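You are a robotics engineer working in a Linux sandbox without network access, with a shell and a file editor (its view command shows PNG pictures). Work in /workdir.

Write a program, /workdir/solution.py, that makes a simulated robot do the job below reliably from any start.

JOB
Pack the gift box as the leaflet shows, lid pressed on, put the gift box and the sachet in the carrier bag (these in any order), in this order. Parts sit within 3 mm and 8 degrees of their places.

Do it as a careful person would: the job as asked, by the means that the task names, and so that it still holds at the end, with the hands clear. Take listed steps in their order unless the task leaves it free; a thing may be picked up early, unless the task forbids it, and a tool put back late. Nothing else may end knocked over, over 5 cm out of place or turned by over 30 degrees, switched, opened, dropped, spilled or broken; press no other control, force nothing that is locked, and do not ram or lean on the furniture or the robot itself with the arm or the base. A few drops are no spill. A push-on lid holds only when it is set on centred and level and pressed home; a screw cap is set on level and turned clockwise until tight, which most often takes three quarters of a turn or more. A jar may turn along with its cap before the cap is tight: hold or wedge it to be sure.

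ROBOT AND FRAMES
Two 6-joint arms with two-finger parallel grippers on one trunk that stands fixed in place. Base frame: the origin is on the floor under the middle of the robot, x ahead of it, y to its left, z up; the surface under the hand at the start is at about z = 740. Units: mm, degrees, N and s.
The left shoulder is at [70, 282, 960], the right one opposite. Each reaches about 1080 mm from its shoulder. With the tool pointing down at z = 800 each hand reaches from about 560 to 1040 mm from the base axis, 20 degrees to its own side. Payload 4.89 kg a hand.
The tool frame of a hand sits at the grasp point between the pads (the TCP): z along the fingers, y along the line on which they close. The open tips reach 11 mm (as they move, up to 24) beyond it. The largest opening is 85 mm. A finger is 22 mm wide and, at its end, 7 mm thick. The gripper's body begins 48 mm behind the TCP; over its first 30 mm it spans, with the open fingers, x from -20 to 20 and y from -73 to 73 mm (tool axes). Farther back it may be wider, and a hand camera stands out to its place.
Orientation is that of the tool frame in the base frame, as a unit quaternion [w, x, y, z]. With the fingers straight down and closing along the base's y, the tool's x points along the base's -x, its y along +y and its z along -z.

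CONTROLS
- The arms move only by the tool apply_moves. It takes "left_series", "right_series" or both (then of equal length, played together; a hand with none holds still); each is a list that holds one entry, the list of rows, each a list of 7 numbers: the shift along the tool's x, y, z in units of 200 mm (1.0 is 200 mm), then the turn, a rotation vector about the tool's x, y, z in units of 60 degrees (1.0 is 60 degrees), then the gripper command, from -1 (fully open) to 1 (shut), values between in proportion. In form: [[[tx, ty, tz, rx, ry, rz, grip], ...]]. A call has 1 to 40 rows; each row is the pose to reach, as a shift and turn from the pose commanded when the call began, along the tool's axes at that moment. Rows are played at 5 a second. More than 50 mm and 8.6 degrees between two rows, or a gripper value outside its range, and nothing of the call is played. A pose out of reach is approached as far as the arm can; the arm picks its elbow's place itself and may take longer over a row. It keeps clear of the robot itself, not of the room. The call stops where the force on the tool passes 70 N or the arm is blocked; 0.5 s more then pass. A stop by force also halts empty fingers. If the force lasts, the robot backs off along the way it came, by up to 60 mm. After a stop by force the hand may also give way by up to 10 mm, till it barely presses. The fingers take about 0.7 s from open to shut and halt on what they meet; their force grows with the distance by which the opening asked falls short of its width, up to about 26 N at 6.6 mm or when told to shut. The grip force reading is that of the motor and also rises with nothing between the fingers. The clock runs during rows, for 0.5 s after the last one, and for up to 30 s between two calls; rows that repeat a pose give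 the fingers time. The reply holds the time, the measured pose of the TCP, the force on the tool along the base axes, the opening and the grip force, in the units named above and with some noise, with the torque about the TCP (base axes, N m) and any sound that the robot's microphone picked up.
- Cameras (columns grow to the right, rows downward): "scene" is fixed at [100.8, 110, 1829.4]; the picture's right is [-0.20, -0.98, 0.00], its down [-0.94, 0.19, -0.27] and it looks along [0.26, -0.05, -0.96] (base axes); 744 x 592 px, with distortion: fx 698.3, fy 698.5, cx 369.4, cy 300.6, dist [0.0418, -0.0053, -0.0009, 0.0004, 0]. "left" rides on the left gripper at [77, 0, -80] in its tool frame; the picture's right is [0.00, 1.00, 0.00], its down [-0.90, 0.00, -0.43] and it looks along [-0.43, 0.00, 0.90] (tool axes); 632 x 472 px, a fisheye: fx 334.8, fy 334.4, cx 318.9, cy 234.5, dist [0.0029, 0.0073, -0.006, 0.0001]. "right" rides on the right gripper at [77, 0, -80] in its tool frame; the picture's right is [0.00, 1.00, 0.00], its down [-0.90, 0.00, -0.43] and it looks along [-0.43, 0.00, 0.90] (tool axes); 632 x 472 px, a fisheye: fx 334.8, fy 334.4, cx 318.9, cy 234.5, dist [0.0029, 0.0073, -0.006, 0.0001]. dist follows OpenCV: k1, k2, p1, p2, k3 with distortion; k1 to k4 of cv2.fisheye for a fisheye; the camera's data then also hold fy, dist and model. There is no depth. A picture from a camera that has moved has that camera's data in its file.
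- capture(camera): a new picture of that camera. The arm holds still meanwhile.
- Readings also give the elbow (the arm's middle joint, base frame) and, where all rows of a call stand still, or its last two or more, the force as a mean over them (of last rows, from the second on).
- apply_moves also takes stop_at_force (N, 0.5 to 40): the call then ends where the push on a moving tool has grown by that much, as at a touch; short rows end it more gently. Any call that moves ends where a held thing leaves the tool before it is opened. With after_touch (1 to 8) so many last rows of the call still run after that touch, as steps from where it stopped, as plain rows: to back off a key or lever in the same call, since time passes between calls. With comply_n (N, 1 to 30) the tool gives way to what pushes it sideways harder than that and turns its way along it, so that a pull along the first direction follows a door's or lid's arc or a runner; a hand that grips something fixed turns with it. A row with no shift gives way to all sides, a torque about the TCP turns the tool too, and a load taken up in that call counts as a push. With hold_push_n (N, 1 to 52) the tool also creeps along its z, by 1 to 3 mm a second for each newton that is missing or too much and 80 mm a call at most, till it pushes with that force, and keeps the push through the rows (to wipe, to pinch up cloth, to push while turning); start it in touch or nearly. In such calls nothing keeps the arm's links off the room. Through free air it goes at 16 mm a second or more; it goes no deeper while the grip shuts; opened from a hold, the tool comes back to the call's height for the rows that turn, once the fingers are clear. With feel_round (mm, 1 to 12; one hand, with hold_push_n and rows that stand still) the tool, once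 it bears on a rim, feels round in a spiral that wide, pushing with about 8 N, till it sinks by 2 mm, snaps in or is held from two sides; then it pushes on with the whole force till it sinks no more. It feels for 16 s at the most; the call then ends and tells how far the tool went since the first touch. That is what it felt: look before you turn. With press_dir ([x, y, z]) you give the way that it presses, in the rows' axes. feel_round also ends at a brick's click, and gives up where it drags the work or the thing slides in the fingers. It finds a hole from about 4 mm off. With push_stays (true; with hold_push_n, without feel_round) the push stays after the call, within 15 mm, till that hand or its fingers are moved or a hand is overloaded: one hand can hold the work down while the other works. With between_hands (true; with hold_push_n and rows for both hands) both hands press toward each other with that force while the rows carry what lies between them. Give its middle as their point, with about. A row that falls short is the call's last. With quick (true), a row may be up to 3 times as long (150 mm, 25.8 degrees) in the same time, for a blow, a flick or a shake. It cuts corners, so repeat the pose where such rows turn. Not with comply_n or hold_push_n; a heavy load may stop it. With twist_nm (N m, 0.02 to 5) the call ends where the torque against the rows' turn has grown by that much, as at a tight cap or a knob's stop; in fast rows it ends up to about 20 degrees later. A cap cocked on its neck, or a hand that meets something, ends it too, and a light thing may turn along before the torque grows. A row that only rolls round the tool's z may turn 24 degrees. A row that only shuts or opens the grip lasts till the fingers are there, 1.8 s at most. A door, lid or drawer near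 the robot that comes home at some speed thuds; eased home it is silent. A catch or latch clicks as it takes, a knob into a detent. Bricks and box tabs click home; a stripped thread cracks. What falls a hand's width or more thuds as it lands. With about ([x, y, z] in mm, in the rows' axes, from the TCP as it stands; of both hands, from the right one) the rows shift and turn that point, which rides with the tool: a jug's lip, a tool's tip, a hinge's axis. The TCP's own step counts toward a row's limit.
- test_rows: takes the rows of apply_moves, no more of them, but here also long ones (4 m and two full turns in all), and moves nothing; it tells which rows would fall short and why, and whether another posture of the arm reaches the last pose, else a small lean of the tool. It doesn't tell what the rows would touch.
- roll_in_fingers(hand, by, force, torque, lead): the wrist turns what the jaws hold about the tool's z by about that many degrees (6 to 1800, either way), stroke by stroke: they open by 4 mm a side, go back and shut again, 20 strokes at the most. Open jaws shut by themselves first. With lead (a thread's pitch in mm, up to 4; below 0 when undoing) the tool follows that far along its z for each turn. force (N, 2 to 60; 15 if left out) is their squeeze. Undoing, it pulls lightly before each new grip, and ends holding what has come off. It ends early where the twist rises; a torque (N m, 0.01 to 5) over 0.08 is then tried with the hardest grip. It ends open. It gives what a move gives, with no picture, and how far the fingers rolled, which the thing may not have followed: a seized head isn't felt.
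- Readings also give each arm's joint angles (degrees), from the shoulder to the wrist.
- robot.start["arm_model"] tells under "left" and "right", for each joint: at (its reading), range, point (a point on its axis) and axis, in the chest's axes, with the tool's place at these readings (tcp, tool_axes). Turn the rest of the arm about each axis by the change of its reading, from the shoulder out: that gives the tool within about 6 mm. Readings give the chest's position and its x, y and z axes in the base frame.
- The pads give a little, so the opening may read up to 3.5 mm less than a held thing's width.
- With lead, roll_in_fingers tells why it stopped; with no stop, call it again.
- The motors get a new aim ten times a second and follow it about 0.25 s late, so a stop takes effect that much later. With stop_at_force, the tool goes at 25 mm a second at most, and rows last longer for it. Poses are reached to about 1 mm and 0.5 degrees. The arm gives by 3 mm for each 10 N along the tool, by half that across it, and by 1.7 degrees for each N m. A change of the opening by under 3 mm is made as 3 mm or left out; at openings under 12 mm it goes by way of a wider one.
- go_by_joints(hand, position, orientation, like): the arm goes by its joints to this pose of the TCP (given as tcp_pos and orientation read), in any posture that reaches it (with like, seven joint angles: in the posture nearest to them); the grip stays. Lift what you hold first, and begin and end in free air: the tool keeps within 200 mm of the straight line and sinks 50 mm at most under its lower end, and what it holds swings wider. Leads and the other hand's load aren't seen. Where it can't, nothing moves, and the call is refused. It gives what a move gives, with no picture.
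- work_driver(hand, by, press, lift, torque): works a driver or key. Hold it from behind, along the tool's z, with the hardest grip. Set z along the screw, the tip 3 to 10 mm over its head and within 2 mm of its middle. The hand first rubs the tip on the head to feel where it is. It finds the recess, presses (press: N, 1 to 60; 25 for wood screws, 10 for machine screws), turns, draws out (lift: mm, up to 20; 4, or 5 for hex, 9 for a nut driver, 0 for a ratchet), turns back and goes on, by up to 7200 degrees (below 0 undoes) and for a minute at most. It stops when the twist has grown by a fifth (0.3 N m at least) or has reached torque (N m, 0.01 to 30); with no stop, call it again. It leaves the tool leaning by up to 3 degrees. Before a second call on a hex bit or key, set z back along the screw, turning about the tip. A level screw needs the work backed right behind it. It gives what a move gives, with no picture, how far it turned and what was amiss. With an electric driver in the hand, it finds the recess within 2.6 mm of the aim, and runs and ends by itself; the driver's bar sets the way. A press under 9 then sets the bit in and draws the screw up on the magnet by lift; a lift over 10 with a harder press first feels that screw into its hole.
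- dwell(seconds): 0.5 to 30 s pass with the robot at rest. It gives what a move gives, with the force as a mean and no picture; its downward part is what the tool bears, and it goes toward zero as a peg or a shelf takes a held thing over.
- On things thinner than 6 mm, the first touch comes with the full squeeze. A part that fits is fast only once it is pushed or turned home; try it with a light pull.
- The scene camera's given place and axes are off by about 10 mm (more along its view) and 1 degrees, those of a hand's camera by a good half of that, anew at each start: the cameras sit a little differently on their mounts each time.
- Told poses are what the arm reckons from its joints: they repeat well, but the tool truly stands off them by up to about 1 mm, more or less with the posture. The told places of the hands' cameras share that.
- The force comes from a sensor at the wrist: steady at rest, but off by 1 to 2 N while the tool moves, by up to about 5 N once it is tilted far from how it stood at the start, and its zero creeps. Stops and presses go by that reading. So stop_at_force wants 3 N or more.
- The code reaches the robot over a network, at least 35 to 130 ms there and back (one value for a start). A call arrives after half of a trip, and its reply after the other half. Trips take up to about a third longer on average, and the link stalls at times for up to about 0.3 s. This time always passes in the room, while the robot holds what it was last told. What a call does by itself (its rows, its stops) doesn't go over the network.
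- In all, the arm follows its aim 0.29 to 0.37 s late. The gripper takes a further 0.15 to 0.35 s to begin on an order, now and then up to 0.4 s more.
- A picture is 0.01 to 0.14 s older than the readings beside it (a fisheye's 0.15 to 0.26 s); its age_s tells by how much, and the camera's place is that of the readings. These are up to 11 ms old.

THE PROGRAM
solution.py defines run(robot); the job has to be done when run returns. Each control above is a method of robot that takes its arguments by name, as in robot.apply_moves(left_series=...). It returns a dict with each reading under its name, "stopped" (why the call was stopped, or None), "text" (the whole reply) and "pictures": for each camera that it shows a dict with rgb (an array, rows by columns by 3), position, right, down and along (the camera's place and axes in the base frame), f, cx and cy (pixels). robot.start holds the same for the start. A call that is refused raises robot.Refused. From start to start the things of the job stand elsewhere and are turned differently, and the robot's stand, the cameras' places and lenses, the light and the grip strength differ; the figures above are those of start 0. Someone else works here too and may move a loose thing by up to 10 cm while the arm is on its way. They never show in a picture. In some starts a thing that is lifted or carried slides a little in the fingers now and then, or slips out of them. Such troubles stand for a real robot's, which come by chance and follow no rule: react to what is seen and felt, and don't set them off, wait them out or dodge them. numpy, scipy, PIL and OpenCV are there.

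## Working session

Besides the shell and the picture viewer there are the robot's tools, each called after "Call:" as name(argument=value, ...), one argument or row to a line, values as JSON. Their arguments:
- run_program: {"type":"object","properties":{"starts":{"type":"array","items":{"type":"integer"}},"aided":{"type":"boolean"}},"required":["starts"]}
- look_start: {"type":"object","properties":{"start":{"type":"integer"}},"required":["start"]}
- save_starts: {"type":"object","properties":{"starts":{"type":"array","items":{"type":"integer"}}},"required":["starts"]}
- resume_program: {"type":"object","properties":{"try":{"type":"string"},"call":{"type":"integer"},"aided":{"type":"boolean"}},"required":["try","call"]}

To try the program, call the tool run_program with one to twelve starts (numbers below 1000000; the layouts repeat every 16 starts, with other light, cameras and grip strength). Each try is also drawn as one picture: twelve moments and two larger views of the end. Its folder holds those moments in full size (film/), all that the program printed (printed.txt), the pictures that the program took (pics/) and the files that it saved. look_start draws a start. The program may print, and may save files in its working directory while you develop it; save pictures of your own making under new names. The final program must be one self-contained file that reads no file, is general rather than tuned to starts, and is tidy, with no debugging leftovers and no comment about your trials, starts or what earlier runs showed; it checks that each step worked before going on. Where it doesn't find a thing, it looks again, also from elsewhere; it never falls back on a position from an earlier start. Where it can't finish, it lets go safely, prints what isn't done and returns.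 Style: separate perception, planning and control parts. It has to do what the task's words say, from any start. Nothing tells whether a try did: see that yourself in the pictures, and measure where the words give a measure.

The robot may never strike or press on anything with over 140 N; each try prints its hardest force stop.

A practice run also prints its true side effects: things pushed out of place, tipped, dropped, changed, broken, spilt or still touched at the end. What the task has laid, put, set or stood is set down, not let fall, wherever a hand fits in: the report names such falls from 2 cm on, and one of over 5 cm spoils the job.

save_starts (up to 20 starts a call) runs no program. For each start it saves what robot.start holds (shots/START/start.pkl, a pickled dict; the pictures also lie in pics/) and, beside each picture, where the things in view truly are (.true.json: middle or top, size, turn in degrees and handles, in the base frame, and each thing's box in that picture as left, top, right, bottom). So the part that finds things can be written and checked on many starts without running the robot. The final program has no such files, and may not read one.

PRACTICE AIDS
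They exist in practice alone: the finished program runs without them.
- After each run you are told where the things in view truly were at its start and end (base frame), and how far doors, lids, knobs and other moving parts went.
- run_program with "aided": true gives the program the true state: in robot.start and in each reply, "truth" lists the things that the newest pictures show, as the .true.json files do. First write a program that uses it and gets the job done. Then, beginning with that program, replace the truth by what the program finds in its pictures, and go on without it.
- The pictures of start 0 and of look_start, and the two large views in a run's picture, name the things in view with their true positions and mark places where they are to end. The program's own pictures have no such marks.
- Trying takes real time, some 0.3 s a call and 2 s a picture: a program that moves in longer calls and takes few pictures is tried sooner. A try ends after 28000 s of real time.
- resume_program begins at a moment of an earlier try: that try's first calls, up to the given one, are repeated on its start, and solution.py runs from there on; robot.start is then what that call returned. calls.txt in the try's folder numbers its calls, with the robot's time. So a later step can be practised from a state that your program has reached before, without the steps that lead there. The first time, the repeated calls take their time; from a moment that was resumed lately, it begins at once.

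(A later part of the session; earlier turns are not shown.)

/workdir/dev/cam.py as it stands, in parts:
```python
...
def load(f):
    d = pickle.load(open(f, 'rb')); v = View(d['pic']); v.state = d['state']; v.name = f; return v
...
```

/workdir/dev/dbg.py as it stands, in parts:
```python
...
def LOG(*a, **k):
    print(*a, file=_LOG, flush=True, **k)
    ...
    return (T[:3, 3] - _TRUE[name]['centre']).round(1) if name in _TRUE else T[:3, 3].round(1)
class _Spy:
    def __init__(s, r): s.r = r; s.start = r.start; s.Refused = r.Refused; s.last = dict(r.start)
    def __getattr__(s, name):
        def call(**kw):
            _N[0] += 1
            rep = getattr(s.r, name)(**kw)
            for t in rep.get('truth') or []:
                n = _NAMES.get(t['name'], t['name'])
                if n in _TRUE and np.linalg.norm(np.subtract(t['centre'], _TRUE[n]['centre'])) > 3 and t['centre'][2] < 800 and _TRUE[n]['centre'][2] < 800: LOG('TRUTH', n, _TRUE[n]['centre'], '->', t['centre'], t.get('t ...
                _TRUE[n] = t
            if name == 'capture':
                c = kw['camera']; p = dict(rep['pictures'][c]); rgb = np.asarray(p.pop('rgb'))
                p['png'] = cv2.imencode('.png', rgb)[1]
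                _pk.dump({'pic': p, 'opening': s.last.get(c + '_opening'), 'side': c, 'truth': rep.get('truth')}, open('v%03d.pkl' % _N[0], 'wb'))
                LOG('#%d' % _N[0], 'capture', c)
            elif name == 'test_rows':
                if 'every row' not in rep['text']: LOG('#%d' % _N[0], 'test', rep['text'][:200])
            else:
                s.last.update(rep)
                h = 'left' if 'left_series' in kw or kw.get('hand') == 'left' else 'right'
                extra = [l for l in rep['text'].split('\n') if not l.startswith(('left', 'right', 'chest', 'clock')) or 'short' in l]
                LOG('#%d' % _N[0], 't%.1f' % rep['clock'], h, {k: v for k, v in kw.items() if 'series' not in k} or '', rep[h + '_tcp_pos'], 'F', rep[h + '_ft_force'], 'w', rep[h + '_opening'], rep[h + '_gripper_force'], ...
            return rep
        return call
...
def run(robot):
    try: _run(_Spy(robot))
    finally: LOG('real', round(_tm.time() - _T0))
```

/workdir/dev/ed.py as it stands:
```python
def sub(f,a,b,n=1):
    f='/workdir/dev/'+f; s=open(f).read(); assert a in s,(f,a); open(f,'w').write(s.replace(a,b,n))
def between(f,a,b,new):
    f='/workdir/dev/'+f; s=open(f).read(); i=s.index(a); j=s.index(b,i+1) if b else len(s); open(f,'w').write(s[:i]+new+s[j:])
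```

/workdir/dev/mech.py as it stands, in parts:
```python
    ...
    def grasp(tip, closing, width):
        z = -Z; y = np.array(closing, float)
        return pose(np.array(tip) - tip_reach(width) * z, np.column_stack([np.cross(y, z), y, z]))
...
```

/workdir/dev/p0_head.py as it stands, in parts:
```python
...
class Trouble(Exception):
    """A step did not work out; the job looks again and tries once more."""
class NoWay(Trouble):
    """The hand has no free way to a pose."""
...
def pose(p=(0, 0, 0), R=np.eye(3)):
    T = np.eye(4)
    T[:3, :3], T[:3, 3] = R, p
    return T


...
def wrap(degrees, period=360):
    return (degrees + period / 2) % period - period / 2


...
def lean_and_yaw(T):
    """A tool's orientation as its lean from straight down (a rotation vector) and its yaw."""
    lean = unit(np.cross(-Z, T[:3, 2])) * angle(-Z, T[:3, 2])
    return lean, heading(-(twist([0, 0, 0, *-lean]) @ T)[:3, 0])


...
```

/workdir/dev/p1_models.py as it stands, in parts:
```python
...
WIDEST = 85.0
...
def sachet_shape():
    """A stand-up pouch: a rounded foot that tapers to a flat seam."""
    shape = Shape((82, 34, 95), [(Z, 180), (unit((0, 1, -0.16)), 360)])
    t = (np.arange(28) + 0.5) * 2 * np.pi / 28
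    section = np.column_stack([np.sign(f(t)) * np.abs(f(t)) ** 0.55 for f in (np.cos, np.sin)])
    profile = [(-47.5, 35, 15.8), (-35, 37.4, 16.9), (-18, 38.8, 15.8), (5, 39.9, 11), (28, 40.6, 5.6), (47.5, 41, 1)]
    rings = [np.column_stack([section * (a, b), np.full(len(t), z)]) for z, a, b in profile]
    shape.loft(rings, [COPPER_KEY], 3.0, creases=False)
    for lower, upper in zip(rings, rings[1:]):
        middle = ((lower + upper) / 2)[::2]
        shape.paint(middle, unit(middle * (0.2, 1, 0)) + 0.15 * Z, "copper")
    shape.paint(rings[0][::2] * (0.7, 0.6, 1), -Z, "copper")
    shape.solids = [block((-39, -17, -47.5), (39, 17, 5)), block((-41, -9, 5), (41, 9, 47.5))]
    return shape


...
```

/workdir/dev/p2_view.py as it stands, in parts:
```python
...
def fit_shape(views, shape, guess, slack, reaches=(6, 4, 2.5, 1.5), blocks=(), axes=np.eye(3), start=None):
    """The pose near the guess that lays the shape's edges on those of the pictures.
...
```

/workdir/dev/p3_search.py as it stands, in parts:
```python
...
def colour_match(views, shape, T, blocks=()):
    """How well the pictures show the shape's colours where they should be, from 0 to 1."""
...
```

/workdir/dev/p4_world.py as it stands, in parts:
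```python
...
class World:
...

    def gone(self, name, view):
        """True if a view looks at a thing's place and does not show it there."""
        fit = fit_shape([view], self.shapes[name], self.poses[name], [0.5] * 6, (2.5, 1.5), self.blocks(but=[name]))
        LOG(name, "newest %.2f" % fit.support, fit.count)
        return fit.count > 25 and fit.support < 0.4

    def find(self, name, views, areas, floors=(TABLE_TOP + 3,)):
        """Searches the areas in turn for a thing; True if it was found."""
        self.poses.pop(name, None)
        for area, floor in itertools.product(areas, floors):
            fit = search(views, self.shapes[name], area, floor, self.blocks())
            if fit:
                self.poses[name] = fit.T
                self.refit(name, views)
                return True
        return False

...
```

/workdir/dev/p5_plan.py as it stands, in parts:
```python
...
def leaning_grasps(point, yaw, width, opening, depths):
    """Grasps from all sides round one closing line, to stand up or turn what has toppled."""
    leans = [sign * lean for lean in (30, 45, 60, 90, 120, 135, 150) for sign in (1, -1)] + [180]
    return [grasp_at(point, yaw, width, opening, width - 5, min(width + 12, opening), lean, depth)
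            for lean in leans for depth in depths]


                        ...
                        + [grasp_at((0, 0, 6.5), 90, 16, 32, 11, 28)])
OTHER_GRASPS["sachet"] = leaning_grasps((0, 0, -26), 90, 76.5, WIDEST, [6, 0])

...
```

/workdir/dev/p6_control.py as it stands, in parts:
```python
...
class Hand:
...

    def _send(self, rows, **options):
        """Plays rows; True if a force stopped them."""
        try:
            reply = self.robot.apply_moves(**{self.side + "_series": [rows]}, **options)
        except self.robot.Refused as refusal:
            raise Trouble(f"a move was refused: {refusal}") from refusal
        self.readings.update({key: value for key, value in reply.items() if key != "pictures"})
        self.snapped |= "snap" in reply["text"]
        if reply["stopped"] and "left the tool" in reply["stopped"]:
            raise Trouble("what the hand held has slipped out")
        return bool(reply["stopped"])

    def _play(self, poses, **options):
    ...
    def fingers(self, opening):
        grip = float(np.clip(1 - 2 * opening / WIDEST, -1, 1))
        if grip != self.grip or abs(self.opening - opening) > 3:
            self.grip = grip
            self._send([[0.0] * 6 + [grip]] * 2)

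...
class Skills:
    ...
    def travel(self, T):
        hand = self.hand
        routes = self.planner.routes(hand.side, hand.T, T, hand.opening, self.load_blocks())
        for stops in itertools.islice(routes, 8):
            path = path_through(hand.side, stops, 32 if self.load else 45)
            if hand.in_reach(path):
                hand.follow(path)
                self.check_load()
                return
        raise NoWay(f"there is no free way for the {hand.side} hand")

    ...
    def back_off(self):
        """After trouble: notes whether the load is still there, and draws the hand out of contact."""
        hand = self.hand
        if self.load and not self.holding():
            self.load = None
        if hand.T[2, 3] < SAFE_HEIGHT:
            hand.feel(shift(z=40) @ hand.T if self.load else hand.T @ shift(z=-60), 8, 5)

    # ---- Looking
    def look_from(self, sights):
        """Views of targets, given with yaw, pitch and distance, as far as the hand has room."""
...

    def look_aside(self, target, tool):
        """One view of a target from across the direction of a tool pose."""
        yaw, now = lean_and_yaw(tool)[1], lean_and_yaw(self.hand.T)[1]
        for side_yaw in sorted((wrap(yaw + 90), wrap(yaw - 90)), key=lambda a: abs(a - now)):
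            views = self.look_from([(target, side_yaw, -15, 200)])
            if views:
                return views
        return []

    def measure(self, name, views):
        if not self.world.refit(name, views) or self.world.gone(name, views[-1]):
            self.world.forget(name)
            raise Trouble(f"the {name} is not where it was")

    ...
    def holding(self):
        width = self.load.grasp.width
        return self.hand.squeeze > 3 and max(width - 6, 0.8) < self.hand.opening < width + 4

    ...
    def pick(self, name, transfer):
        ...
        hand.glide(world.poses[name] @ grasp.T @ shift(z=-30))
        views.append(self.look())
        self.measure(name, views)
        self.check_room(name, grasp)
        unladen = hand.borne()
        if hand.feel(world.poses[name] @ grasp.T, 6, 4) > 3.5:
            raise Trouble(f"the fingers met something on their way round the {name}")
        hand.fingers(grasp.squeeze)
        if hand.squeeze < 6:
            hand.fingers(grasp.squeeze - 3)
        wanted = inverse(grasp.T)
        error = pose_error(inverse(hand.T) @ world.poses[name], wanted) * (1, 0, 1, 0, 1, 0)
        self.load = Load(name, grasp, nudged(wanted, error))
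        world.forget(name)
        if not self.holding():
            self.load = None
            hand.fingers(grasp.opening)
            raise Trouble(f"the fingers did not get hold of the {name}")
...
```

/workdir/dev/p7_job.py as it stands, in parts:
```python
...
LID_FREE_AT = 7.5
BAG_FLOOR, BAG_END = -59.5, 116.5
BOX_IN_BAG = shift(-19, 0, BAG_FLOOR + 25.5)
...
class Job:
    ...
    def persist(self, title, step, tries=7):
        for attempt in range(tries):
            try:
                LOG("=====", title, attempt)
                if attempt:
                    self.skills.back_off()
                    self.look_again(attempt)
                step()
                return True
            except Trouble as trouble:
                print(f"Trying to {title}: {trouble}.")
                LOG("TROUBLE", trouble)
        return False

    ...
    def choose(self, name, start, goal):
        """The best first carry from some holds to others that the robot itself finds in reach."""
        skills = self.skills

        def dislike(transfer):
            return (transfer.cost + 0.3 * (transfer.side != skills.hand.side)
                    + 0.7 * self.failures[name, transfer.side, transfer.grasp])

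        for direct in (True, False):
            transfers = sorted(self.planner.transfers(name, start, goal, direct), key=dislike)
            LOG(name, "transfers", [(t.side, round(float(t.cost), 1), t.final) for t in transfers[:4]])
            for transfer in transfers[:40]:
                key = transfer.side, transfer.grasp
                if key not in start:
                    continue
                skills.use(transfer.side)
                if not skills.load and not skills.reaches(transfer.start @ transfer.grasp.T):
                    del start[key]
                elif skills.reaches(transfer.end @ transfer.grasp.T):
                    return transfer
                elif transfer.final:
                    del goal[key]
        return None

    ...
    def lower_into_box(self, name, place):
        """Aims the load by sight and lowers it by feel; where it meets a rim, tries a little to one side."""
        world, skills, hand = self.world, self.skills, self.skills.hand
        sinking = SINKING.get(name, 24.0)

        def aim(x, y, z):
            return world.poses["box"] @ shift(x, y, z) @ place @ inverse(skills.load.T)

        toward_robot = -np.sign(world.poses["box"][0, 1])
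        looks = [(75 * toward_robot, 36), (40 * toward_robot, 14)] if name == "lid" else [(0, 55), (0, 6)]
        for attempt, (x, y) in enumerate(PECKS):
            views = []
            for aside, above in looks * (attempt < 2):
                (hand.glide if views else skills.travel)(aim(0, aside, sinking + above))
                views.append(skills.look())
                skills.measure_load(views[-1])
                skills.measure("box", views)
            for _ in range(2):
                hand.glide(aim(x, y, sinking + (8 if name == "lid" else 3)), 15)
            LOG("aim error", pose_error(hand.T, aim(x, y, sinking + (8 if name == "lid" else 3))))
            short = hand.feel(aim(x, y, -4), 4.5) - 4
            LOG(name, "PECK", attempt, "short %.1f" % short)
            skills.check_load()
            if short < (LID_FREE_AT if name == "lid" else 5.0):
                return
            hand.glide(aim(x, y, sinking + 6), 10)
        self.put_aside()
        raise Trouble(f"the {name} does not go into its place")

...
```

```bash
cd /workdir && cat > /tmp/e1.py <<'E'
exec(open('/workdir/dev/ed.py').read())
sub('p1_models.py','''    profile = [(-47.5, 35, 15.8), (-35, 37.4, 16.9), (-18, 38.8, 15.8), (5, 39.9, 11), (28, 40.6, 5.6), (47.5, 41, 1)]
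''','''    profile = [(-47.5, 35, 15.8), (-35, 37.4, 16.3), (-20, 39, 14.8), (-6, 39.7, 13), (8, 40.2, 9.3), (20, 40.8, 4.5),
               (30, 41, 1.1), (47.5, 41, 1.1)]
''')
between('p4_world.py','    def gone(','    def find(','''    def gone(self, name, view):
        """True if a view looks at a thing's place and shows it elsewhere or not at all."""
        shape, T, blocks = self.shapes[name], self.poses[name], self.blocks(but=[name])
        here = fit_shape([view], shape, T, [0.5] * 6, (2.5, 1.5), blocks)
        LOG(name, "newest %.2f" % here.support, here.count)
        if here.count < 25 or here.support > 0.45:
            return False
        near = fit_shape([view], shape, T, [8, 8, 0.5, 0.5, 0.5, 10], (20, 12, 6, 3, 1.5), blocks)
        return here.support < 0.25 or near.support > here.support + 0.15 or colour_match([view], shape, T, blocks) < 0.5

''')
sub('p5_plan.py','leaning_grasps((0, 0, -26), 90, 76.5, WIDEST, [6, 0])','leaning_grasps((0, 0, -26), 90, 74, WIDEST, [6, 0])')
sub('p6_control.py','''        if reply["stopped"] and "left the tool" in reply["stopped"]:
            raise Trouble("what the hand held has slipped out")
        return bool(reply["stopped"])
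''','''        stopped = reply["stopped"] or ""
        if "left the tool" in stopped and not self.gripping():
            raise Trouble("what the hand held has slipped out")
        return bool(stopped) and "left the tool" not in stopped
''')
sub('p6_control.py','''    def _send(self''','''    def gripping(self):
        return self.squeeze > 2.5 and self.opening > 0.8

    def _send(self''')
sub('p6_control.py','''        return self.hand.squeeze > 3 and max(width - 6, 0.8) < self.hand.opening < width + 4''','''        return self.hand.gripping() and width - 6 < self.hand.opening < width + 4''')
sub('p6_control.py','''        if self.load and not self.holding():
            self.load = None
        if hand.T''','''        if self.load and not self.holding():
            self.load = None
        if not self.load and hand.gripping():
            hand.fingers(hand.opening + 10)
        if hand.T''')
sub('p6_control.py','''        if hand.squeeze < 6:
''','''        if hand.squeeze < min(2 * (grasp.width - grasp.squeeze), 8):
''')
between('p6_control.py','    def look_aside(','    def measure(','''    def look_aside(self, target, tool):
        """One view of a target from across the direction of a tool pose."""
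        yaw, now = lean_and_yaw(tool)[1], lean_and_yaw(self.hand.T)[1]
        for swing, pitch in itertools.product((90, 55), (-15, 15)):
            for side_yaw in sorted((wrap(yaw + swing), wrap(yaw - swing)), key=lambda a: abs(a - now)):
                views = self.look_from([(target, side_yaw, pitch, 200)])
                if views:
                    return views
        return []

''')
sub('p7_job.py','BAG_FLOOR, BAG_END = -59.5, 116.5','BAG_FLOOR, BAG_END = -62.0, 116.5')
sub('p7_job.py','''                LOG("TROUBLE", trouble)
''','''                LOG("TROUBLE", trouble, DUMP(self))
''')
sub('p7_job.py','''            if short < (LID_FREE_AT if name == "lid" else 5.0):''','''            if short < (LID_FREE_AT if name == "lid" else sinking / 2):''')
sub('p7_job.py','''            LOG(name, "transfers", ''','''            LOG(name, "holds", len(start), len(goal), "transfers", ''')
sub('dbg.py','''class _Spy:''','''def DUMP(job):
    s = job.skills; f = 'w%03d.pkl' % _N[0]
    _pk.dump(dict(poses=job.world.poses, packed=job.world.packed, side_wall=job.world.side_wall, side=s.hand.side, T=s.hand.T, opening=s.hand.opening, load=s.load and (s.load.name, s.load.T)), open(f, 'wb'))
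    return f
_IN = [0.0]
class _Spy:''')
sub('dbg.py','''            rep = getattr(s.r, name)(**kw)
''','''            t0 = _tm.time()
            rep = getattr(s.r, name)(**kw)
            _IN[0] += _tm.time() - t0
''')
sub('dbg.py',"LOG('real', round(_tm.time() - _T0))","LOG('real', round(_tm.time() - _T0), 'in calls', round(_IN[0]), 'cpu', round(_tm.process_time()), 'calls', _N[0])")
sub('p6_control.py','''        raise NoWay(f"there is no free way''','''        LOG("no way from", hand.T[:3, 3], lean_and_yaw(hand.T), "to", T[:3, 3], lean_and_yaw(T))
        raise NoWay(f"there is no free way''')
E
python3 /tmp/e1.py && sh dev/build.sh && python3 -c "import solution" && rm -f log.txt; cat dev/build.sh
```

```text
1965 solution.py
#!/bin/sh
cd /workdir && cat dev/p[0-7]_*.py dev/dbg.py > solution.py && python -c "import ast;ast.parse(open('solution.py').read())" && wc -l solution.py
```

Call:
run_program(
  starts=[1,2,4,6,7,8,11,12],
  aided=true,
)

```text
start 1: the program ran to its end; ended at 1199 s after 676 calls; force stops 0; side effects: none; picture: runs/015_start1/film.png
truly, at the start (base frame, mm): gift box middle [532.0, 3.0, 755.0], turned -89.0 degrees; black box insert middle [461.0, -62.0, 758.0], turned 90.0 degrees; mini face cream pot middle [367.0, 268.0, 766.0], turned 140.0 degrees; mini clay mask pot middle [325.0, 169.0, 766.0], turned 8.0 degrees; mini night cream pot middle [554.0, 165.0, 766.0], turned 36.0 degrees; pink guest soap middle [391.0, 84.0, 766.0], turned -153.0 degrees; small thank-you tag middle [445.0, 146.0, 766.0], turned -89.0 degrees; gold box lid middle [349.0, -65.0, 767.0], turned 82.0 degrees; carrier bag middle [481.0, -372.0, 802.0]; sachet middle [657.0, 295.0, 752.0], turned -105.0 degrees;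 lip balm leaflet middle [689.0, 25.0, 1480.0], turned -90.0 degrees
truly, at the end (base frame, mm): gold box lid middle [480.0, -392.0, 770.0], turned -90.0 degrees; carrier bag middle [484.0, -372.0, 802.0]; sachet middle [652.0, 291.0, 752.0], turned -101.0 degrees; red tape gun middle [490.0, 677.0, 769.0], turned 10.0 degrees
truly, parts that move: white carton right bottom flap turns from 90 (shut) to 0 (open) degrees: -0 at the start, -0 to -0 on the way, -0 at the end; white carton back bottom flap turns from 90 (shut) to 0 (open) degrees: 0 at the start, 0 to 0 on the way, 0 at the end; white carton right wall turns from 90 (shut) to 0 (open) degrees: 2 at the start, 2 to 2 on the way, 2 at the end
Trying to pack the tag: the tag is not where it was.
Trying to put the sachet into the bag: the fingers did not get hold of the sachet.
Trying to put the sachet into the bag: the fingers did not get hold of the sachet.
Trying to put the sachet into the bag: the sachet is not where it was.
Trying to put the sachet into the bag: the sachet is not in the hand.
Trying to put the sachet into the bag: the sachet is not in the hand.
Trying to put the sachet into the bag: the fingers did not get hold of the sachet.
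Trying to put the sachet into the bag: the sachet is not in the hand.
Not done: put the sachet into the bag

start 2: the program ran to its end; ended at 753 s after 436 calls; force stops 0; side effects: none; picture: runs/015_start2/film.png
truly, at the start (base frame, mm): gift box middle [613.0, -43.0, 755.0], turned -96.0 degrees; black box insert middle [511.0, 18.0, 758.0], turned -90.0 degrees; mini face cream pot middle [588.0, 379.0, 764.0], turned -148.0 degrees; mini clay mask pot middle [368.0, 152.0, 763.0], turned 99.0 degrees; mini night cream pot middle [438.0, 256.0, 766.0], turned 146.0 degrees; pink guest soap middle [387.0, 279.0, 766.0], turned -155.0 degrees; small thank-you tag middle [506.0, 163.0, 766.0], turned -90.0 degrees; gold box lid middle [428.0, 18.0, 767.0], turned -90.0 degrees; carrier bag middle [531.0, -322.0, 802.0]; sachet middle [620.0, 245.0, 794.0], turned 61.0 degrees; lip balm leaflet middle [739.0, 75.0, 1480.0], turned -90.0 degrees
truly, at the end (base frame, mm): gold box lid middle [531.0, -342.0, 771.0], turned 90.0 degrees; carrier bag middle [535.0, -322.0, 802.0]; sachet middle [535.0, -228.0, 788.0], turned 0.0 degrees; red tape gun middle [540.0, 727.0, 769.0], turned 10.0 degrees
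Trying to pack the lid: the lid is not where it was.
Trying to put the box into the bag: there is no free way for the right hand.
The job is done.

start 4: the program ran to its end; ended at 732 s after 429 calls; force stops 0; side effects: none; picture: runs/015_start4/film.png
truly, at the start (base frame, mm): gift box middle [542.0, -48.0, 755.0], turned -90.0 degrees; black box insert middle [457.0, -72.0, 758.0], turned 82.0 degrees; mini face cream pot middle [323.0, 246.0, 763.0], turned 156.0 degrees; mini clay mask pot middle [554.0, 89.0, 766.0], turned 160.0 degrees; mini night cream pot middle [484.0, 159.0, 766.0], turned -98.0 degrees; pink guest soap middle [475.0, 44.0, 766.0], turned 117.0 degrees; small thank-you tag middle [457.0, 97.0, 766.0], turned -90.0 degrees; gold box lid middle [336.0, -126.0, 766.0], turned 82.0 degrees; carrier bag middle [481.0, -372.0, 802.0]; sachet middle [512.0, 254.0, 794.0], turned 148.0 degrees; lip balm leaflet middle [689.0, 25.0, 1480.0], turned -90.0 degrees; travel set leaflet middle [794.0, 25.0, 1480.0], turned -90.0 degrees
truly, at the end (base frame, mm): gift box middle [483.0, -393.0, 749.0], turned 90.0 degrees; gold box lid middle [483.0, -393.0, 770.0], turned -90.0 degrees; carrier bag middle [483.0, -372.0, 802.0]; sachet middle [481.0, -277.0, 788.0], turned -180.0 degrees; red tape gun middle [490.0, 677.0, 769.0], turned 10.0 degrees
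truly, parts that move: white carton right bottom flap turns from 90 (shut) to 0 (open) degrees: -0 at the start, -0 to -0 on the way, -0 at the end; white carton back bottom flap turns from 90 (shut) to 0 (open) degrees: 0 at the start, 0 to 0 on the way, 0 at the end; white carton right wall turns from 90 (shut) to 0 (open) degrees: 2 at the start, 2 to 2 on the way, 2 at the end
Trying to put the box into the bag: there is no free way for the right hand.
The job is done.

start 6: the program ran to its end; ended at 1144 s after 658 calls; force stops 0; side effects: none; picture: runs/015_start6/film.png
truly, at the start (base frame, mm): gift box middle [535.0, 2.0, 755.0], turned -92.0 degrees; black box insert middle [455.0, 5.0, 758.0], turned -92.0 degrees; mini face cream pot middle [325.0, 274.0, 763.0], turned 98.0 degrees; mini clay mask pot middle [340.0, 153.0, 766.0], turned -61.0 degrees; mini night cream pot middle [520.0, 154.0, 766.0], turned -68.0 degrees; pink guest soap middle [397.0, 135.0, 766.0], turned 41.0 degrees; small thank-you tag middle [455.0, 150.0, 766.0], turned -92.0 degrees; gold box lid middle [372.0, 8.0, 767.0], turned -92.0 degrees; carrier bag middle [481.0, -322.0, 802.0]; sachet middle [518.0, 340.0, 794.0], turned -119.0 degrees
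truly, at the end (base frame, mm): gift box middle [535.0, 2.0, 755.0], turned -92.0 degrees; black box insert middle [536.0, -1.0, 769.0], turned -92.0 degrees; mini face cream pot middle [539.0, 64.0, 770.0], turned 135.0 degrees; mini clay mask pot middle [537.0, 22.0, 770.0], turned -13.0 degrees; mini night cream pot middle [535.0, -19.0, 770.0], turned -21.0 degrees; pink guest soap middle [533.0, -55.0, 771.0], turned 88.0 degrees; small thank-you tag middle [477.0, 16.0, 747.0], turned 3.0 degrees; gold box lid middle [372.0, 8.0, 767.0], turned -92.0 degrees; carrier bag middle [481.0, -322.0, 802.0]; sachet middle [518.0, 340.0, 794.0], turned -119.0 degrees; red tape gun middle [490.0, 727.0, 769.0], turned 10.0 degrees
truly, parts that move: white carton right bottom flap turns from 90 (shut) to 0 (open) degrees: -0 at the start, -0 to -0 on the way, -0 at the end
Trying to pack the clay mask: the box is not where it was.
Trying to pack the clay mask: the box is not where it was.
Trying to pack the clay mask: the box is not where it was.
Trying to pack the clay mask: the box is not where it was.
Trying to pack the soap: the box is not where it was.
Trying to pack the soap: the box is not to be seen.
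Trying to pack the soap: what the hand held has slipped out.
Trying to pack the tag: the box is not where it was.
Trying to pack the tag: the box is not to be seen.
Trying to pack the tag: the box is not to be seen.
Trying to pack the tag: the box is not to be seen.
Trying to pack the tag: what the hand held has slipped out.
Trying to pack the tag: the box is not to be seen.
Trying to pack the tag: the box is not to be seen.
Not done: pack the tag, pack the lid, put the box into the bag, put the sachet into the bag

start 7: the program ran to its end; ended at 1175 s after 685 calls; force stops 0; side effects: gs sachet was dropped, not set down; sachet was let fall 20 cm into its place; picture: runs/015_start7/film.png
truly, at the start (base frame, mm): gift box middle [533.0, 9.0, 755.0], turned 95.0 degrees; black box insert middle [465.0, -40.0, 758.0], turned -88.0 degrees; mini face cream pot middle [457.0, 286.0, 766.0], turned -119.0 degrees; mini clay mask pot middle [316.0, 257.0, 763.0], turned -148.0 degrees; mini night cream pot middle [385.0, 323.0, 763.0], turned 9.0 degrees; pink guest soap middle [350.0, 193.0, 766.0], turned -149.0 degrees; small thank-you tag middle [455.0, 104.0, 766.0], turned -88.0 degrees; gold box lid middle [365.0, -76.0, 767.0], turned 110.0 degrees; carrier bag middle [481.0, -372.0, 802.0]; sachet middle [574.0, 310.0, 794.0], turned -175.0 degrees; lip balm leaflet middle [689.0, 25.0, 1480.0], turned -90.0 degrees
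truly, at the end (base frame, mm): gold box lid middle [482.0, -393.0, 771.0], turned -91.0 degrees; carrier bag middle [482.0, -371.0, 802.0]; sachet middle [477.0, -266.0, 828.0], turned 0.0 degrees; red tape gun middle [490.0, 677.0, 769.0], turned 10.0 degrees
truly, parts that move: white carton right bottom flap turns from 90 (shut) to 0 (open) degrees: -0 at the start, -0 to -0 on the way, -0 at the end; white carton back bottom flap turns from 90 (shut) to 0 (open) degrees: 0 at the start, 0 to 0 on the way, 0 at the end; white carton right wall turns from 90 (shut) to 0 (open) degrees: 2 at the start, 2 to 2 on the way, 2 at the end
Trying to put the sachet into the bag: what the hand held has slipped out.
Trying to put the sachet into the bag: what the hand held has slipped out.
Trying to put the sachet into the bag: the bag is not in view.
Trying to put the sachet into the bag: the sachet is not to be seen.
Trying to put the sachet into the bag: the sachet is not to be seen.
Trying to put the sachet into the bag: the sachet is not to be seen.
Trying to put the sachet into the bag: the sachet is not to be seen.
Not done: put the sachet into the bag

start 8: the program ran to its end; ended at 1259 s after 711 calls; force stops 0; side effects: gs bag was pushed out of place; picture: runs/015_start8/film.png
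truly, at the start (base frame, mm): gift box middle [547.0, 95.0, 755.0], turned 94.0 degrees; black box insert middle [464.0, 61.0, 758.0], turned 90.0 degrees; mini face cream pot middle [399.0, 307.0, 766.0], turned 40.0 degrees; mini clay mask pot middle [311.0, 336.0, 764.0], turned -170.0 degrees; mini night cream pot middle [551.0, 413.0, 763.0], turned -132.0 degrees; pink guest soap middle [580.0, 334.0, 766.0], turned -168.0 degrees; small thank-you tag middle [448.0, 189.0, 766.0], turned -88.0 degrees; gold box lid middle [374.0, 41.0, 767.0], turned -88.0 degrees; carrier bag middle [481.0, -272.0, 802.0]; sachet middle [578.0, 273.0, 794.0], turned -177.0 degrees; lip balm leaflet middle [689.0, 125.0, 1480.0], turned -90.0 degrees
truly, at the end (base frame, mm): carrier bag middle [481.0, -53.0, 814.0]; sachet middle [578.0, 273.0, 794.0], turned -177.0 degrees; red tape gun middle [490.0, 777.0, 769.0], turned 10.0 degrees
Trying to pack the night cream: what the hand held has slipped out.
Trying to put the box into the bag: what the hand held has slipped out.
Trying to put the box into the bag: the box is not to be seen.
Trying to put the box into the bag: the bag is not in view.
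Trying to put the box into the bag: the bag is not in view.
Trying to put the box into the bag: the box is not to be seen.
Trying to put the box into the bag: the bag is not in view.
Trying to put the box into the bag: the bag is not in view.
Not done: put the box into the bag, put the sachet into the bag

start 11: the program ran to its end; ended at 1378 s after 807 calls; force stops 0; side effects: none; picture: runs/015_start11/film.png
truly, at the start (base frame, mm): gift box middle [454.0, -8.0, 755.0], turned -83.0 degrees; black box insert middle [361.0, -32.0, 758.0], turned -90.0 degrees; mini face cream pot middle [345.0, 283.0, 766.0], turned 138.0 degrees; mini clay mask pot middle [235.0, 330.0, 763.0], turned 0.0 degrees; mini night cream pot middle [533.0, 301.0, 757.0], turned -99.0 degrees; pink guest soap middle [218.0, 114.0, 760.0], turned -71.0 degrees; small thank-you tag middle [356.0, 113.0, 766.0], turned -90.0 degrees; gold box lid middle [231.0, -47.0, 766.0], turned 77.0 degrees; carrier bag middle [381.0, -372.0, 802.0]; sachet middle [460.0, 203.0, 794.0], turned 83.0 degrees; lip balm leaflet middle [589.0, 25.0, 1480.0], turned -90.0 degrees; travel set leaflet middle [694.0, 25.0, 1480.0], turned -90.0 degrees; gift box leaflet middle [619.0, -104.0, 873.0], turned -90.0 degrees
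truly, at the end (base frame, mm): gift box middle [381.0, -390.0, 749.0], turned 89.0 degrees; black box insert middle [381.0, -390.0, 756.0], turned 89.0 degrees; mini night cream pot middle [381.0, -371.0, 764.0], turned 149.0 degrees; gold box lid middle [381.0, -390.0, 770.0], turned -91.0 degrees; carrier bag middle [383.0, -371.0, 802.0]; sachet middle [460.0, 203.0, 794.0], turned 83.0 degrees; red tape gun middle [390.0, 677.0, 769.0], turned 10.0 degrees
truly, parts that move: white carton right bottom flap turns from 90 (shut) to 0 (open) degrees: -0 at the start, -0 to -0 on the way, -0 at the end; white carton right wall turns from 90 (shut) to 0 (open) degrees: 2 at the start, 2 to 2 on the way, 2 at the end; white carton back bottom flap turns from 90 (shut) to 0 (open) degrees: 0 at the start, 0 to 0 on the way, 0 at the end; white carton back wall turns from 90 (shut) to 0 (open) degrees: 178 at the start, 178 to 178 on the way, 178 at the end; white carton right top flap turns from 90 (shut) to 0 (open) degrees: -0 at the start, -0 to -0 on the way, -0 at the end
Trying to pack the clay mask: the clay mask is not where it was.
Trying to pack the night cream: the night cream is not where it was.
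Trying to pack the lid: the lid does not go into its place.
Trying to pack the lid: the box is not where it was.
Trying to put the sachet into the bag: the sachet is not where it was.
Trying to put the sachet into the bag: the sachet is not where it was.
Trying to put the sachet into the bag: the sachet is not where it was.
Trying to put the sachet into the bag: the sachet is not where it was.
Trying to put the sachet into the bag: the sachet is not where it was.
Trying to put the sachet into the bag: the sachet is not where it was.
Trying to put the sachet into the bag: the sachet is not where it was.
Not done: put the sachet into the bag

start 12: the program ran to its end; ended at 692 s after 408 calls; force stops 0; side effects: none; picture: runs/015_start12/film.png
truly, at the start (base frame, mm): gift box middle [527.0, -85.0, 755.0], turned -92.0 degrees; black box insert middle [447.0, -82.0, 758.0], turned -92.0 degrees; mini face cream pot middle [319.0, 153.0, 763.0], turned 125.0 degrees; mini clay mask pot middle [514.0, 90.0, 766.0], turned 118.0 degrees; mini night cream pot middle [316.0, 93.0, 763.0], turned 169.0 degrees; pink guest soap middle [472.0, 288.0, 760.0], turned 137.0 degrees; small thank-you tag middle [448.0, 63.0, 766.0], turned -92.0 degrees; gold box lid middle [344.0, -75.0, 767.0], turned -92.0 degrees; carrier bag middle [481.0, -422.0, 802.0]; sachet middle [373.0, 262.0, 794.0], turned 98.0 degrees
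truly, at the end (base frame, mm): gold box lid middle [481.0, -441.0, 770.0], turned 90.0 degrees; carrier bag middle [484.0, -421.0, 802.0]; sachet middle [483.0, -326.0, 788.0], turned 0.0 degrees; red tape gun middle [490.0, 627.0, 769.0], turned 10.0 degrees
truly, parts that move: white carton right bottom flap turns from 90 (shut) to 0 (open) degrees: -0 at the start, -0 to -0 on the way, -0 at the end; white carton back bottom flap turns from 90 (shut) to 0 (open) degrees: 0 at the start, 0 to 0 on the way, 0 at the end; white carton right wall turns from 90 (shut) to 0 (open) degrees: 2 at the start, 2 to 2 on the way, 2 at the end; white carton back wall turns from 90 (shut) to 0 (open) degrees: 178 at the start, 178 to 178 on the way, 178 at the end
Trying to pack the tag: the tag is not where it was.
The job is done.
```

```bash
cd /workdir; grep -h "^real" runs/015_*/log.txt; echo; grep -n -B14 -A3 "left the tool" runs/015_start8/log.txt | grep -v "newest" | cut -c1-200 | sed -E 's/stopped in row.*left the tool.*/LEFT THE TOOL/'
```

```text
real 1078 in calls 926 cpu 125 calls 676
real 1276 in calls 1125 cpu 127 calls 807
real 711 in calls 656 cpu 40 calls 408
real 749 in calls 693 cpu 39 calls 436
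real 786 in calls 719 cpu 50 calls 429
real 1096 in calls 927 cpu 148 calls 658
real 1165 in calls 996 cpu 141 calls 685
real 1180 in calls 969 cpu 188 calls 711

244-#196 t309.2 left  [549.3, 423.9, 875.3] F [0.3, -0.6, 0.8] w 52.4 0.1  
245-#198 t314.4 left  [549.0, 435.7, 864.8] F [0.3, -0.8, 0.6] w 52.4 0.0  
246-#199 capture left
247-night cream refit 2 [np.float64(0.62), np.float64(0.32)] 272 col 0.99 moved [-0.73  0.8   1.4 ] err [ 0.1 -0.5  0.8] tilt 13.6
249-#200 t316.3 left  [550.4, 426.9, 821.6] F [0.5, -0.5, 0.3] w 52.4 0.0  
250-#201 capture left
251-night cream refit 3 [np.float64(0.65), np.float64(0.28)] 411 col 0.98 moved [-0.24  0.36  0.54] err [-0.1 -0.2  1.4] tilt 13.6
253-#202 t318.0 left  [550.4, 427.0, 821.8] F [0.6, -0.2, 0.2] w 52.4 0.3  
254-#203 t320.5 left {'stop_at_force': 6} [550.6, 419.9, 793.2] F [-0.2, -0.7, 0.5] w 52.4 0.0  
255-#204 t322.4 left  [550.6, 419.9, 793.2] F [-0.2, -0.4, 0.5] w 33.5 23.0  
256-TRUTH night cream [551.0, 413.0, 763.0] -> [545.0, 421.0, 760.0] 0
257:#205 t323.8 left  [550.4, 419.8, 818.6] F [0.1, -0.4, -0.2] w 27.6 0.1 LEFT THE TOOL
258-TROUBLE what the hand held has slipped out w205.pkl
259-===== pack the night cream 1
260-#206 t327.0 left {'stop_at_force': 8} [549.1, 433.9, 876.9] F [0.5, -0.6, -0.2] w 28.9 0.1  
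--
532-#403 t648.4 right  [482.0, -291.9, 977.7] F [0.4, 0.7, -1.5] w 58.0 16.8  
533-#404 t649.4 right  [481.9, -291.7, 976.9] F [0.2, 0.6, -0.8] w 58.0 16.4  
534-#405 t658.1 right {'stop_at_force': 3.5} [481.0, -291.6, 816.8] F [0.4, 1.1, -1.0] w 58.0 16.8  
535-TRUTH box [481.0, -291.0, 778.0] -> [483.0, -293.0, 750.0] 0
536-TRUTH insert [481.0, -291.0, 785.0] -> [482.0, -292.0, 757.0] 0
537-TRUTH face cream [482.0, -225.0, 795.0] -> [483.0, -227.0, 765.0] 0
538-TRUTH clay mask [481.0, -267.0, 794.0] -> [482.0, -268.0, 765.0] 0
539-TRUTH night cream [480.0, -309.0, 793.0] -> [482.0, -310.0, 765.0] 0
540-TRUTH soap [480.0, -345.0, 792.0] -> [481.0, -346.0, 765.0] 0
541-TRUTH tag [480.0, -368.0, 791.0] -> [482.0, -369.0, 765.0] 0
542-TRUTH lid [481.0, -292.0, 799.0] -> [483.0, -293.0, 770.0] 0
543-#406 t660.6 right {'stop_at_force': 3.5} [482.2, -292.5, 788.5] F [0.6, 0.9, -1.7] w 58.0 16.5 stopped in row 9 (right hand): the force on the tool changed by as much as was asked; the commanded p
544-box BAG short 1.5
545-#407 t662.6 right  [482.5, -292.4, 789.0] F [0.0, 0.5, 0.8] w 58.0 7.5  
546:#408 t663.9 right  [482.4, -292.2, 820.8] F [0.1, 1.1, 0.7] w 64.7 0.0 LEFT THE TOOL
547-TROUBLE what the hand held has slipped out w408.pkl
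548-===== put the box into the bag 1
549-#409 t667.2 right {'stop_at_force': 8} [482.5, -294.8, 880.4] F [0.4, 0.9, 0.5] w 64.7 0.1  
```

```bash
cd /workdir && grep -n -B9 -A2 "left the tool" runs/015_start7/log.txt runs/015_start6/log.txt -h | grep -v "newest" | cut -c1-200 | sed -E 's/stopped in row.*left the tool.*/LEFT THE TOOL/'; grep -h "in hand" runs/015_*/log.txt runs/014_*/log.txt | awk '{print}' | sed -E 's/ +/ /g' | python3 -c "
import sys,re
for l in sys.stdin:
    a=[float(x) for x in re.findall(r'\[(.*?)\]',l)[0].split()]; s=float(re.findall(r's ([\d.]+)',l)[0])
    if abs(a[0])>1.5 or abs(a[2])>1.5 or abs(a[4])>2.5 or s<0.5: print(l.strip())
"
```

```text
499-#379 capture left
500-sachet refit 3 [np.float64(0.76), np.float64(0.76), np.float64(0.67)] 462 col 0.87 moved [0.   0.02 0.01] err [ 0.7  0.7 -0.5] tilt 0.0
502-#380 t629.8 left  [574.8, 310.6, 878.7] F [0.5, -0.3, 1.1] w 33.6 0.1  
503-#381 t632.3 left {'stop_at_force': 6} [575.0, 310.7, 848.5] F [-0.3, -0.3, 0.4] w 33.6 0.0  
504-#382 t634.0 left  [575.0, 310.7, 848.5] F [-0.4, -0.1, 0.5] w 2.4 29.9  
505-#383 t635.7 left  [575.0, 310.7, 873.2] F [0.2, 0.7, -0.7] w 2.4 30.5  
506-#384 t637.1 left  [574.9, 310.7, 873.1] F [0.1, 0.8, -0.7] w 2.4 30.1  
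507-sachet lifted, weight 1.80 error [ 0.64  0.    0.17 -0.    0.33  0.  ]
508:#386 t643.8 left  [429.0, -108.3, 1040.9] F [0.4, 0.2, 1.0] w 0.0 29.0 LEFT THE TOOL
509-TROUBLE what the hand held has slipped out w386.pkl
510-===== put the sachet into the bag 1
--
540-#425 capture right
541-sachet refit 2 [np.float64(0.71), np.float64(0.54)] 216 col 0.78 moved [-0.58 -0.53 -0.71] err [ 0.1  0.2 -0.6] tilt 99.6
543-#426 t713.3 right  [368.5, -35.5, 797.7] F [-1.0, -1.4, -1.4] w 85.2 0.0  
544-#427 capture right
545-sachet refit 3 [np.float64(0.69), np.float64(0.54)] 322 col 0.83 moved [-0.12 -0.29 -0.01] err [ 0.  -0.1 -0.6] tilt 99.6
547-#428 t715.1 right  [368.5, -35.5, 797.7] F [-1.1, -1.3, -1.5] w 85.2 0.0  
548-#429 t717.5 right {'stop_at_force': 6} [387.4, -39.8, 774.4] F [-0.1, -0.6, -1.9] w 85.2 0.0  
549:#430 t719.9 right  [387.3, -39.8, 774.6] F [-0.8, -1.3, -1.6] w 71.1 3.3 LEFT THE TOOL
550:#431 t721.7 right  [387.2, -39.4, 774.9] F [-0.2, -0.9, -0.8] w 68.4 0.6 LEFT THE TOOL
551-TROUBLE what the hand held has slipped out w431.pkl
552-===== put the sachet into the bag 2
--
443-#358 t563.7 right  [503.7, 247.5, 961.7] F [0.1, -0.5, 0.5] w 31.9 10.0  
444-#359 capture right
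445-lid refit 6 [np.float64(0.87), np.float64(0.87)] 733 col 0.94 moved [-0.03 -0.02 -0.13] err [-1.3 -0.7 -0.6] tilt 0.0
446-sachet refit 6 [np.float64(0.7), np.float64(0.69)] 374 col 0.91 moved [ 0.1  -0.08  0.01] err [-1.3 -1.6 -0.5] tilt 0.0
447-tag refit 6 [np.float64(0.74), np.float64(0.74)] 582 col 1.01 moved [-0.18  0.13 -0.07] err [-1.  -0.9  0. ] tilt 0.0
448-TROUBLE the box is not to be seen w359.pkl
449-===== pack the soap 2
450-#361 t575.2 right  [493.7, -60.5, 960.8] F [-1.1, 0.1, 0.2] w 31.9 10.3  
451-#362 capture right
452:#364 t577.3 right  [481.6, 86.2, 961.0] F [-0.8, 0.2, 0.6] w 26.4 0.1 LEFT THE TOOL
453-TROUBLE what the hand held has slipped out w364.pkl
454-===== pack the soap 3
--
681-#567 capture right
682-#569 t965.0 right  [448.1, 28.2, 962.3] F [-0.6, 0.2, 0.0] w 1.9 14.8  
683-#570 capture right
684-#572 t969.5 right  [501.9, 247.3, 962.5] F [-0.1, -1.0, 0.4] w 1.9 15.0  
685-#573 capture right
686-lid refit 6 [np.float64(0.9), np.float64(0.9)] 715 col 1.01 moved [-0.08 -0.01  0.15] err [-1.3 -0.7 -0.5] tilt 0.0
687-sachet refit 6 [np.float64(0.61), np.float64(0.62)] 542 col 0.91 moved [ 0.09 -0.22 -0.08] err [-1.2 -1.5 -0.5] tilt 0.0
688-box refit 6 [np.float64(0.56), np.float64(0.5)] 600 col 0.88 moved [ 2.01 -1.02 -5.05] err [-1.4 -5.9  0. ] tilt 0.0
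689-tag holds 1 2 transfers [('right', 0.1, True)]
690:#576 t975.7 right  [522.1, -33.5, 902.1] F [-0.5, 0.2, 0.6] w 0.0 15.3 LEFT THE TOOL
691-TROUBLE what the hand held has slipped out w576.pkl
692-===== pack the tag 5
box in hand [ 1.52 -0.11 -0.48 -0.18 -0.26 -0.06] s 0.43 99
lid in hand [ 0.51 0.12 1.86 0.27 0.04 -0.33] s 0.77 121
lid in hand [-0.27 -0.04 -1.76 -0.09 -0.01 0.02] s 0.82 111
lid in hand [-0.16 -0.02 5.57 -0.02 2.16 -0.14] s 0.88 121
box in hand [ 0.69 0.07 -0.84 0.01 1.17 -0.49] s 0.42 96
box in hand [ 0.79 -0.07 -0.56 -0.09 -0.06 -0.27] s 0.46 97
sachet in hand [ 0.61 -0.24 0.2 0.08 0.21 -0.24] s 0.24 76
lid in hand [-0.11 -0.01 -0.02 -0.05 -0.46 -0.13] s 0.49 97
box in hand [-0.13 -0.01 -0.67 -0.01 0.17 0.23] s 0.40 98
sachet in hand [ 0.92 0.27 -0.23 -1.04 0.81 -0.17] s 0.25 80
box in hand [-1.23 -0.03 -0.57 -0.02 -0.22 0.14] s 0.36 96
sachet in hand [ 0.42 0.07 -0.03 -0.22 0.67 0.08] s 0.19 79
face cream in hand [ 0.92 -0.57 -1.53 0. -0. -0.04] s 0.82 102
clay mask in hand [ 1.65 -0.55 -1.48 -0.37 0.15 -0.01] s 0.83 101
clay mask in hand [-0.03 0.05 1.66 0.03 -1.42 0. ] s 0.82 98
clay mask in hand [-0.43 0.02 2.1 0.07 -0.49 -0.04] s 0.86 99
soap in hand [-1.2 -0.15 -0.15 -0.02 -4.69 0.15] s 0.88 77
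soap in hand [-0.61 0.04 -0.23 -0.13 -3.19 0.11] s 0.82 70
clay mask in hand [ 1.51 -0.25 -1.19 -0.28 0.02 0.04] s 0.84 102
soap in hand [ 1.61 -0.25 0.57 -0.04 -1.28 0.14] s 0.80 81
box in hand [ 0.31 -0.24 -0.96 -0.28 -0.07 -0.22] s 0.45 100
box in hand [ 0.21 -0.05 -1.72 -0.05 -1.59 -0.39] s 0.49 76
insert in hand [-1.54 -0.3 -0.45 -0.13 -0.43 0.27] s 0.73 338
face cream in hand [ 0.49 0.37 -2.22 0.75 0.47 -0. ] s 0.70 93
clay mask in hand [ 0.6 0.5 -1.96 0.25 0.68 -0.01] s 0.66 93
soap in hand [-1.14 -0. -0.2 0.04 2.62 -0.08] s 0.72 74
box in hand [-0.73 -0.05 -0.75 -0.05 0.94 -0.31] s 0.36 105
insert in hand [ 0.29 -0.08 2.35 0.05 0.76 0.05] s 0.65 330
face cream in hand [ 0.26 0.26 -1.86 0.24 -1.22 0.12] s 0.73 119
face cream in hand [ 1.3 -0.12 -1.59 -0.03 -0.19 0. ] s 0.88 96
clay mask in hand [ 1.58 -0.07 -1.8 -0.17 -0.12 -0.02] s 0.84 98
lid in hand [ 0.22 0.31 0.6 0.17 -0.05 -0.31] s 0.47 113
box in hand [ 1.31 -0.05 -0.65 -0.05 -0.1 0.23] s 0.46 95
sachet in hand [-0.34 -0.05 0.03 0.04 -0.39 -0.07] s 0.11 57
face cream in hand [ 1.64 -0.05 -1.62 -0.25 -0.08 -0.01] s 0.87 101
clay mask in hand [ 1.04 0.17 -1.52 -0.17 -0.19 -0.01] s 0.86 99
box in hand [ 0.02 -0.11 -0.75 -0.08 -0.2 -0.09] s 0.44 83
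```

```bash
cd /workdir && sed -n '/===== put the sachet into the bag 0/,$p' runs/015_start1/log.txt | grep -E "TROUBLE|TRUTH|stop_at|sachet (lifted|holds)|^#.* w (6|7)[0-9]\.[0-9] ([1-9]|0\.[3-9])|LEFT|left the" | cut -c1-170 | sed -E 's/stopped in row.*left the tool.*/LEFT THE TOOL/' | head -70
```

```text
sachet holds 23 2 transfers [('left', 8.1, False), ('left', 8.1, False), ('left', 8.2, False), ('left', 8.3, False)]
#381 t639.3 left {'stop_at_force': 6} [634.1, 298.6, 771.7] F [-0.8, 0.5, 0.8] w 85.2 0.0  
#382 t641.2 left  [634.4, 298.4, 772.3] F [0.1, 0.5, 2.6] w 70.5 3.9  
#383 t642.8 left  [634.5, 298.3, 772.6] F [-0.4, 0.3, 4.3] w 67.5 6.0  
TROUBLE the fingers did not get hold of the sachet w384.pkl
#385 t647.7 left {'stop_at_force': 8} [642.0, 293.2, 830.9] F [-0.9, 0.7, -0.8] w 85.2 0.1  
sachet holds 23 2 transfers [('left', 8.2, False), ('left', 8.3, False), ('left', 8.4, False), ('left', 8.4, False)]
#429 t729.1 left {'stop_at_force': 6} [632.8, 299.1, 765.6] F [-1.1, 0.7, 0.2] w 85.2 0.0  
#430 t730.6 left  [632.8, 299.2, 766.1] F [-0.3, 1.1, 1.4] w 70.8 3.8  
#431 t732.2 left  [632.8, 299.0, 766.9] F [-0.3, 0.4, 2.4] w 67.5 5.6  
TROUBLE the fingers did not get hold of the sachet w432.pkl
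#433 t737.3 left {'stop_at_force': 8} [641.2, 293.9, 825.3] F [-0.6, 0.8, -0.2] w 85.2 0.0  
sachet holds 24 2 transfers [('left', 8.5, False), ('left', 8.5, False), ('left', 8.7, False), ('left', 8.7, False)]
TROUBLE the sachet is not where it was w475.pkl
#476 t819.4 left {'stop_at_force': 8} [594.9, 309.6, 853.8] F [1.4, 0.2, -0.3] w 85.2 0.0  
sachet holds 24 2 transfers [('left', 8.1, False), ('left', 8.1, False), ('left', 8.2, False), ('left', 8.3, False)]
#520 t901.6 left {'stop_at_force': 6} [634.3, 298.5, 770.6] F [-0.2, 1.5, 0.6] w 84.9 0.1  
#521 t903.1 left  [634.6, 298.3, 771.9] F [0.2, 1.5, 3.9] w 70.5 3.8  
#522 t905.4 left  [634.2, 298.9, 770.9] F [-0.4, 1.2, 0.8] w 68.1 5.8  
TRUTH sachet [656.0, 293.0, 752.0] -> [656.0, 294.0, 775.0] 99
#523 t907.1 left  [634.2, 298.9, 795.6] F [-0.8, 1.4, -0.6] w 67.5 4.6  
#524 t908.7 left  [634.2, 298.9, 795.5] F [-0.6, 1.5, -0.7] w 67.5 4.5  
sachet lifted, weight 1.30 error [ 0.33 -0.   -0.22  0.    0.18  0.  ]
TROUBLE the sachet is not in the hand w524.pkl
TRUTH sachet [656.0, 294.0, 775.0] -> [654.0, 289.0, 752.0] 99
#526 t913.8 left {'stop_at_force': 8} [643.5, 296.6, 855.1] F [-0.5, 1.3, 0.2] w 78.3 0.1  
sachet holds 24 2 transfers [('left', 8.2, False), ('left', 8.2, False), ('right', 9.3, False), ('right', 9.4, False)]
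#571 t996.8 left {'stop_at_force': 6} [630.2, 291.9, 765.4] F [-0.1, 0.9, 1.5] w 85.2 0.2  
#572 t998.4 left  [630.2, 292.1, 765.9] F [-0.1, 1.8, 2.7] w 70.8 3.6  
#573 t999.9 left  [629.9, 291.9, 766.2] F [-0.3, 2.1, 3.4] w 68.1 5.8  
TRUTH sachet [654.0, 288.0, 752.0] -> [653.0, 288.0, 777.0] 99
#574 t1001.6 left  [629.6, 292.0, 790.5] F [-0.5, 1.3, -0.7] w 67.5 4.8  
#575 t1003.2 left  [629.6, 292.1, 790.4] F [-0.2, 1.2, -0.7] w 67.5 5.1  
sachet lifted, weight 1.70 error [ 0.18 -0.    0.33  0.   -0.11  0.  ]
TROUBLE the sachet is not in the hand w575.pkl
TRUTH sachet [653.0, 288.0, 777.0] -> [651.0, 285.0, 752.0] 99
#577 t1007.9 left {'stop_at_force': 8} [638.4, 287.1, 849.5] F [-0.9, 1.3, 0.7] w 78.0 0.0  
sachet holds 16 2 transfers [('right', 9.3, False), ('right', 9.3, False), ('right', 9.3, False), ('left', 9.1, False)]
#621 t1095.3 right {'stop_at_force': 6} [619.0, 288.4, 769.5] F [0.6, -1.0, -0.7] w 85.2 0.0  
#622 t1096.9 right  [618.7, 288.4, 770.2] F [1.1, -0.7, 1.3] w 70.5 3.4  
#623 t1098.2 right  [618.6, 288.4, 770.5] F [0.8, -1.0, 0.3] w 67.2 5.4  
TROUBLE the fingers did not get hold of the sachet w624.pkl
#625 t1103.5 right {'stop_at_force': 8} [597.9, 290.7, 825.9] F [1.6, -0.5, -2.0] w 85.2 0.2  
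sachet holds 16 2 transfers [('left', 9.1, False), ('left', 8.5, False), ('left', 9.2, False), ('left', 8.5, False)]
#668 t1181.3 left {'stop_at_force': 6} [623.4, 287.4, 764.6] F [0.9, 0.2, 0.1] w 84.9 0.1  
#669 t1182.9 left  [623.3, 287.3, 765.0] F [0.8, -0.3, 1.6] w 70.5 4.1  
#670 t1184.9 left  [624.0, 287.6, 765.2] F [1.4, -0.1, 2.7] w 68.1 5.2  
TRUTH sachet [654.0, 285.0, 753.0] -> [652.0, 284.0, 772.0] 99
#671 t1186.6 left  [623.6, 287.7, 789.3] F [0.8, 0.5, -0.8] w 67.5 3.6  
#672 t1188.2 left  [623.6, 287.7, 789.3] F [0.9, 0.5, -0.8] w 67.5 3.7  
sachet lifted, weight 0.70 error [ 1.12  0.    0.26 -0.    0.43  0.  ]
TROUBLE the sachet is not in the hand w672.pkl
TRUTH sachet [652.0, 284.0, 772.0] -> [652.0, 291.0, 752.0] 99
#674 t1193.3 left {'stop_at_force': 8} [601.9, 290.2, 845.7] F [1.5, 0.5, -0.9] w 78.0 0.0  
```

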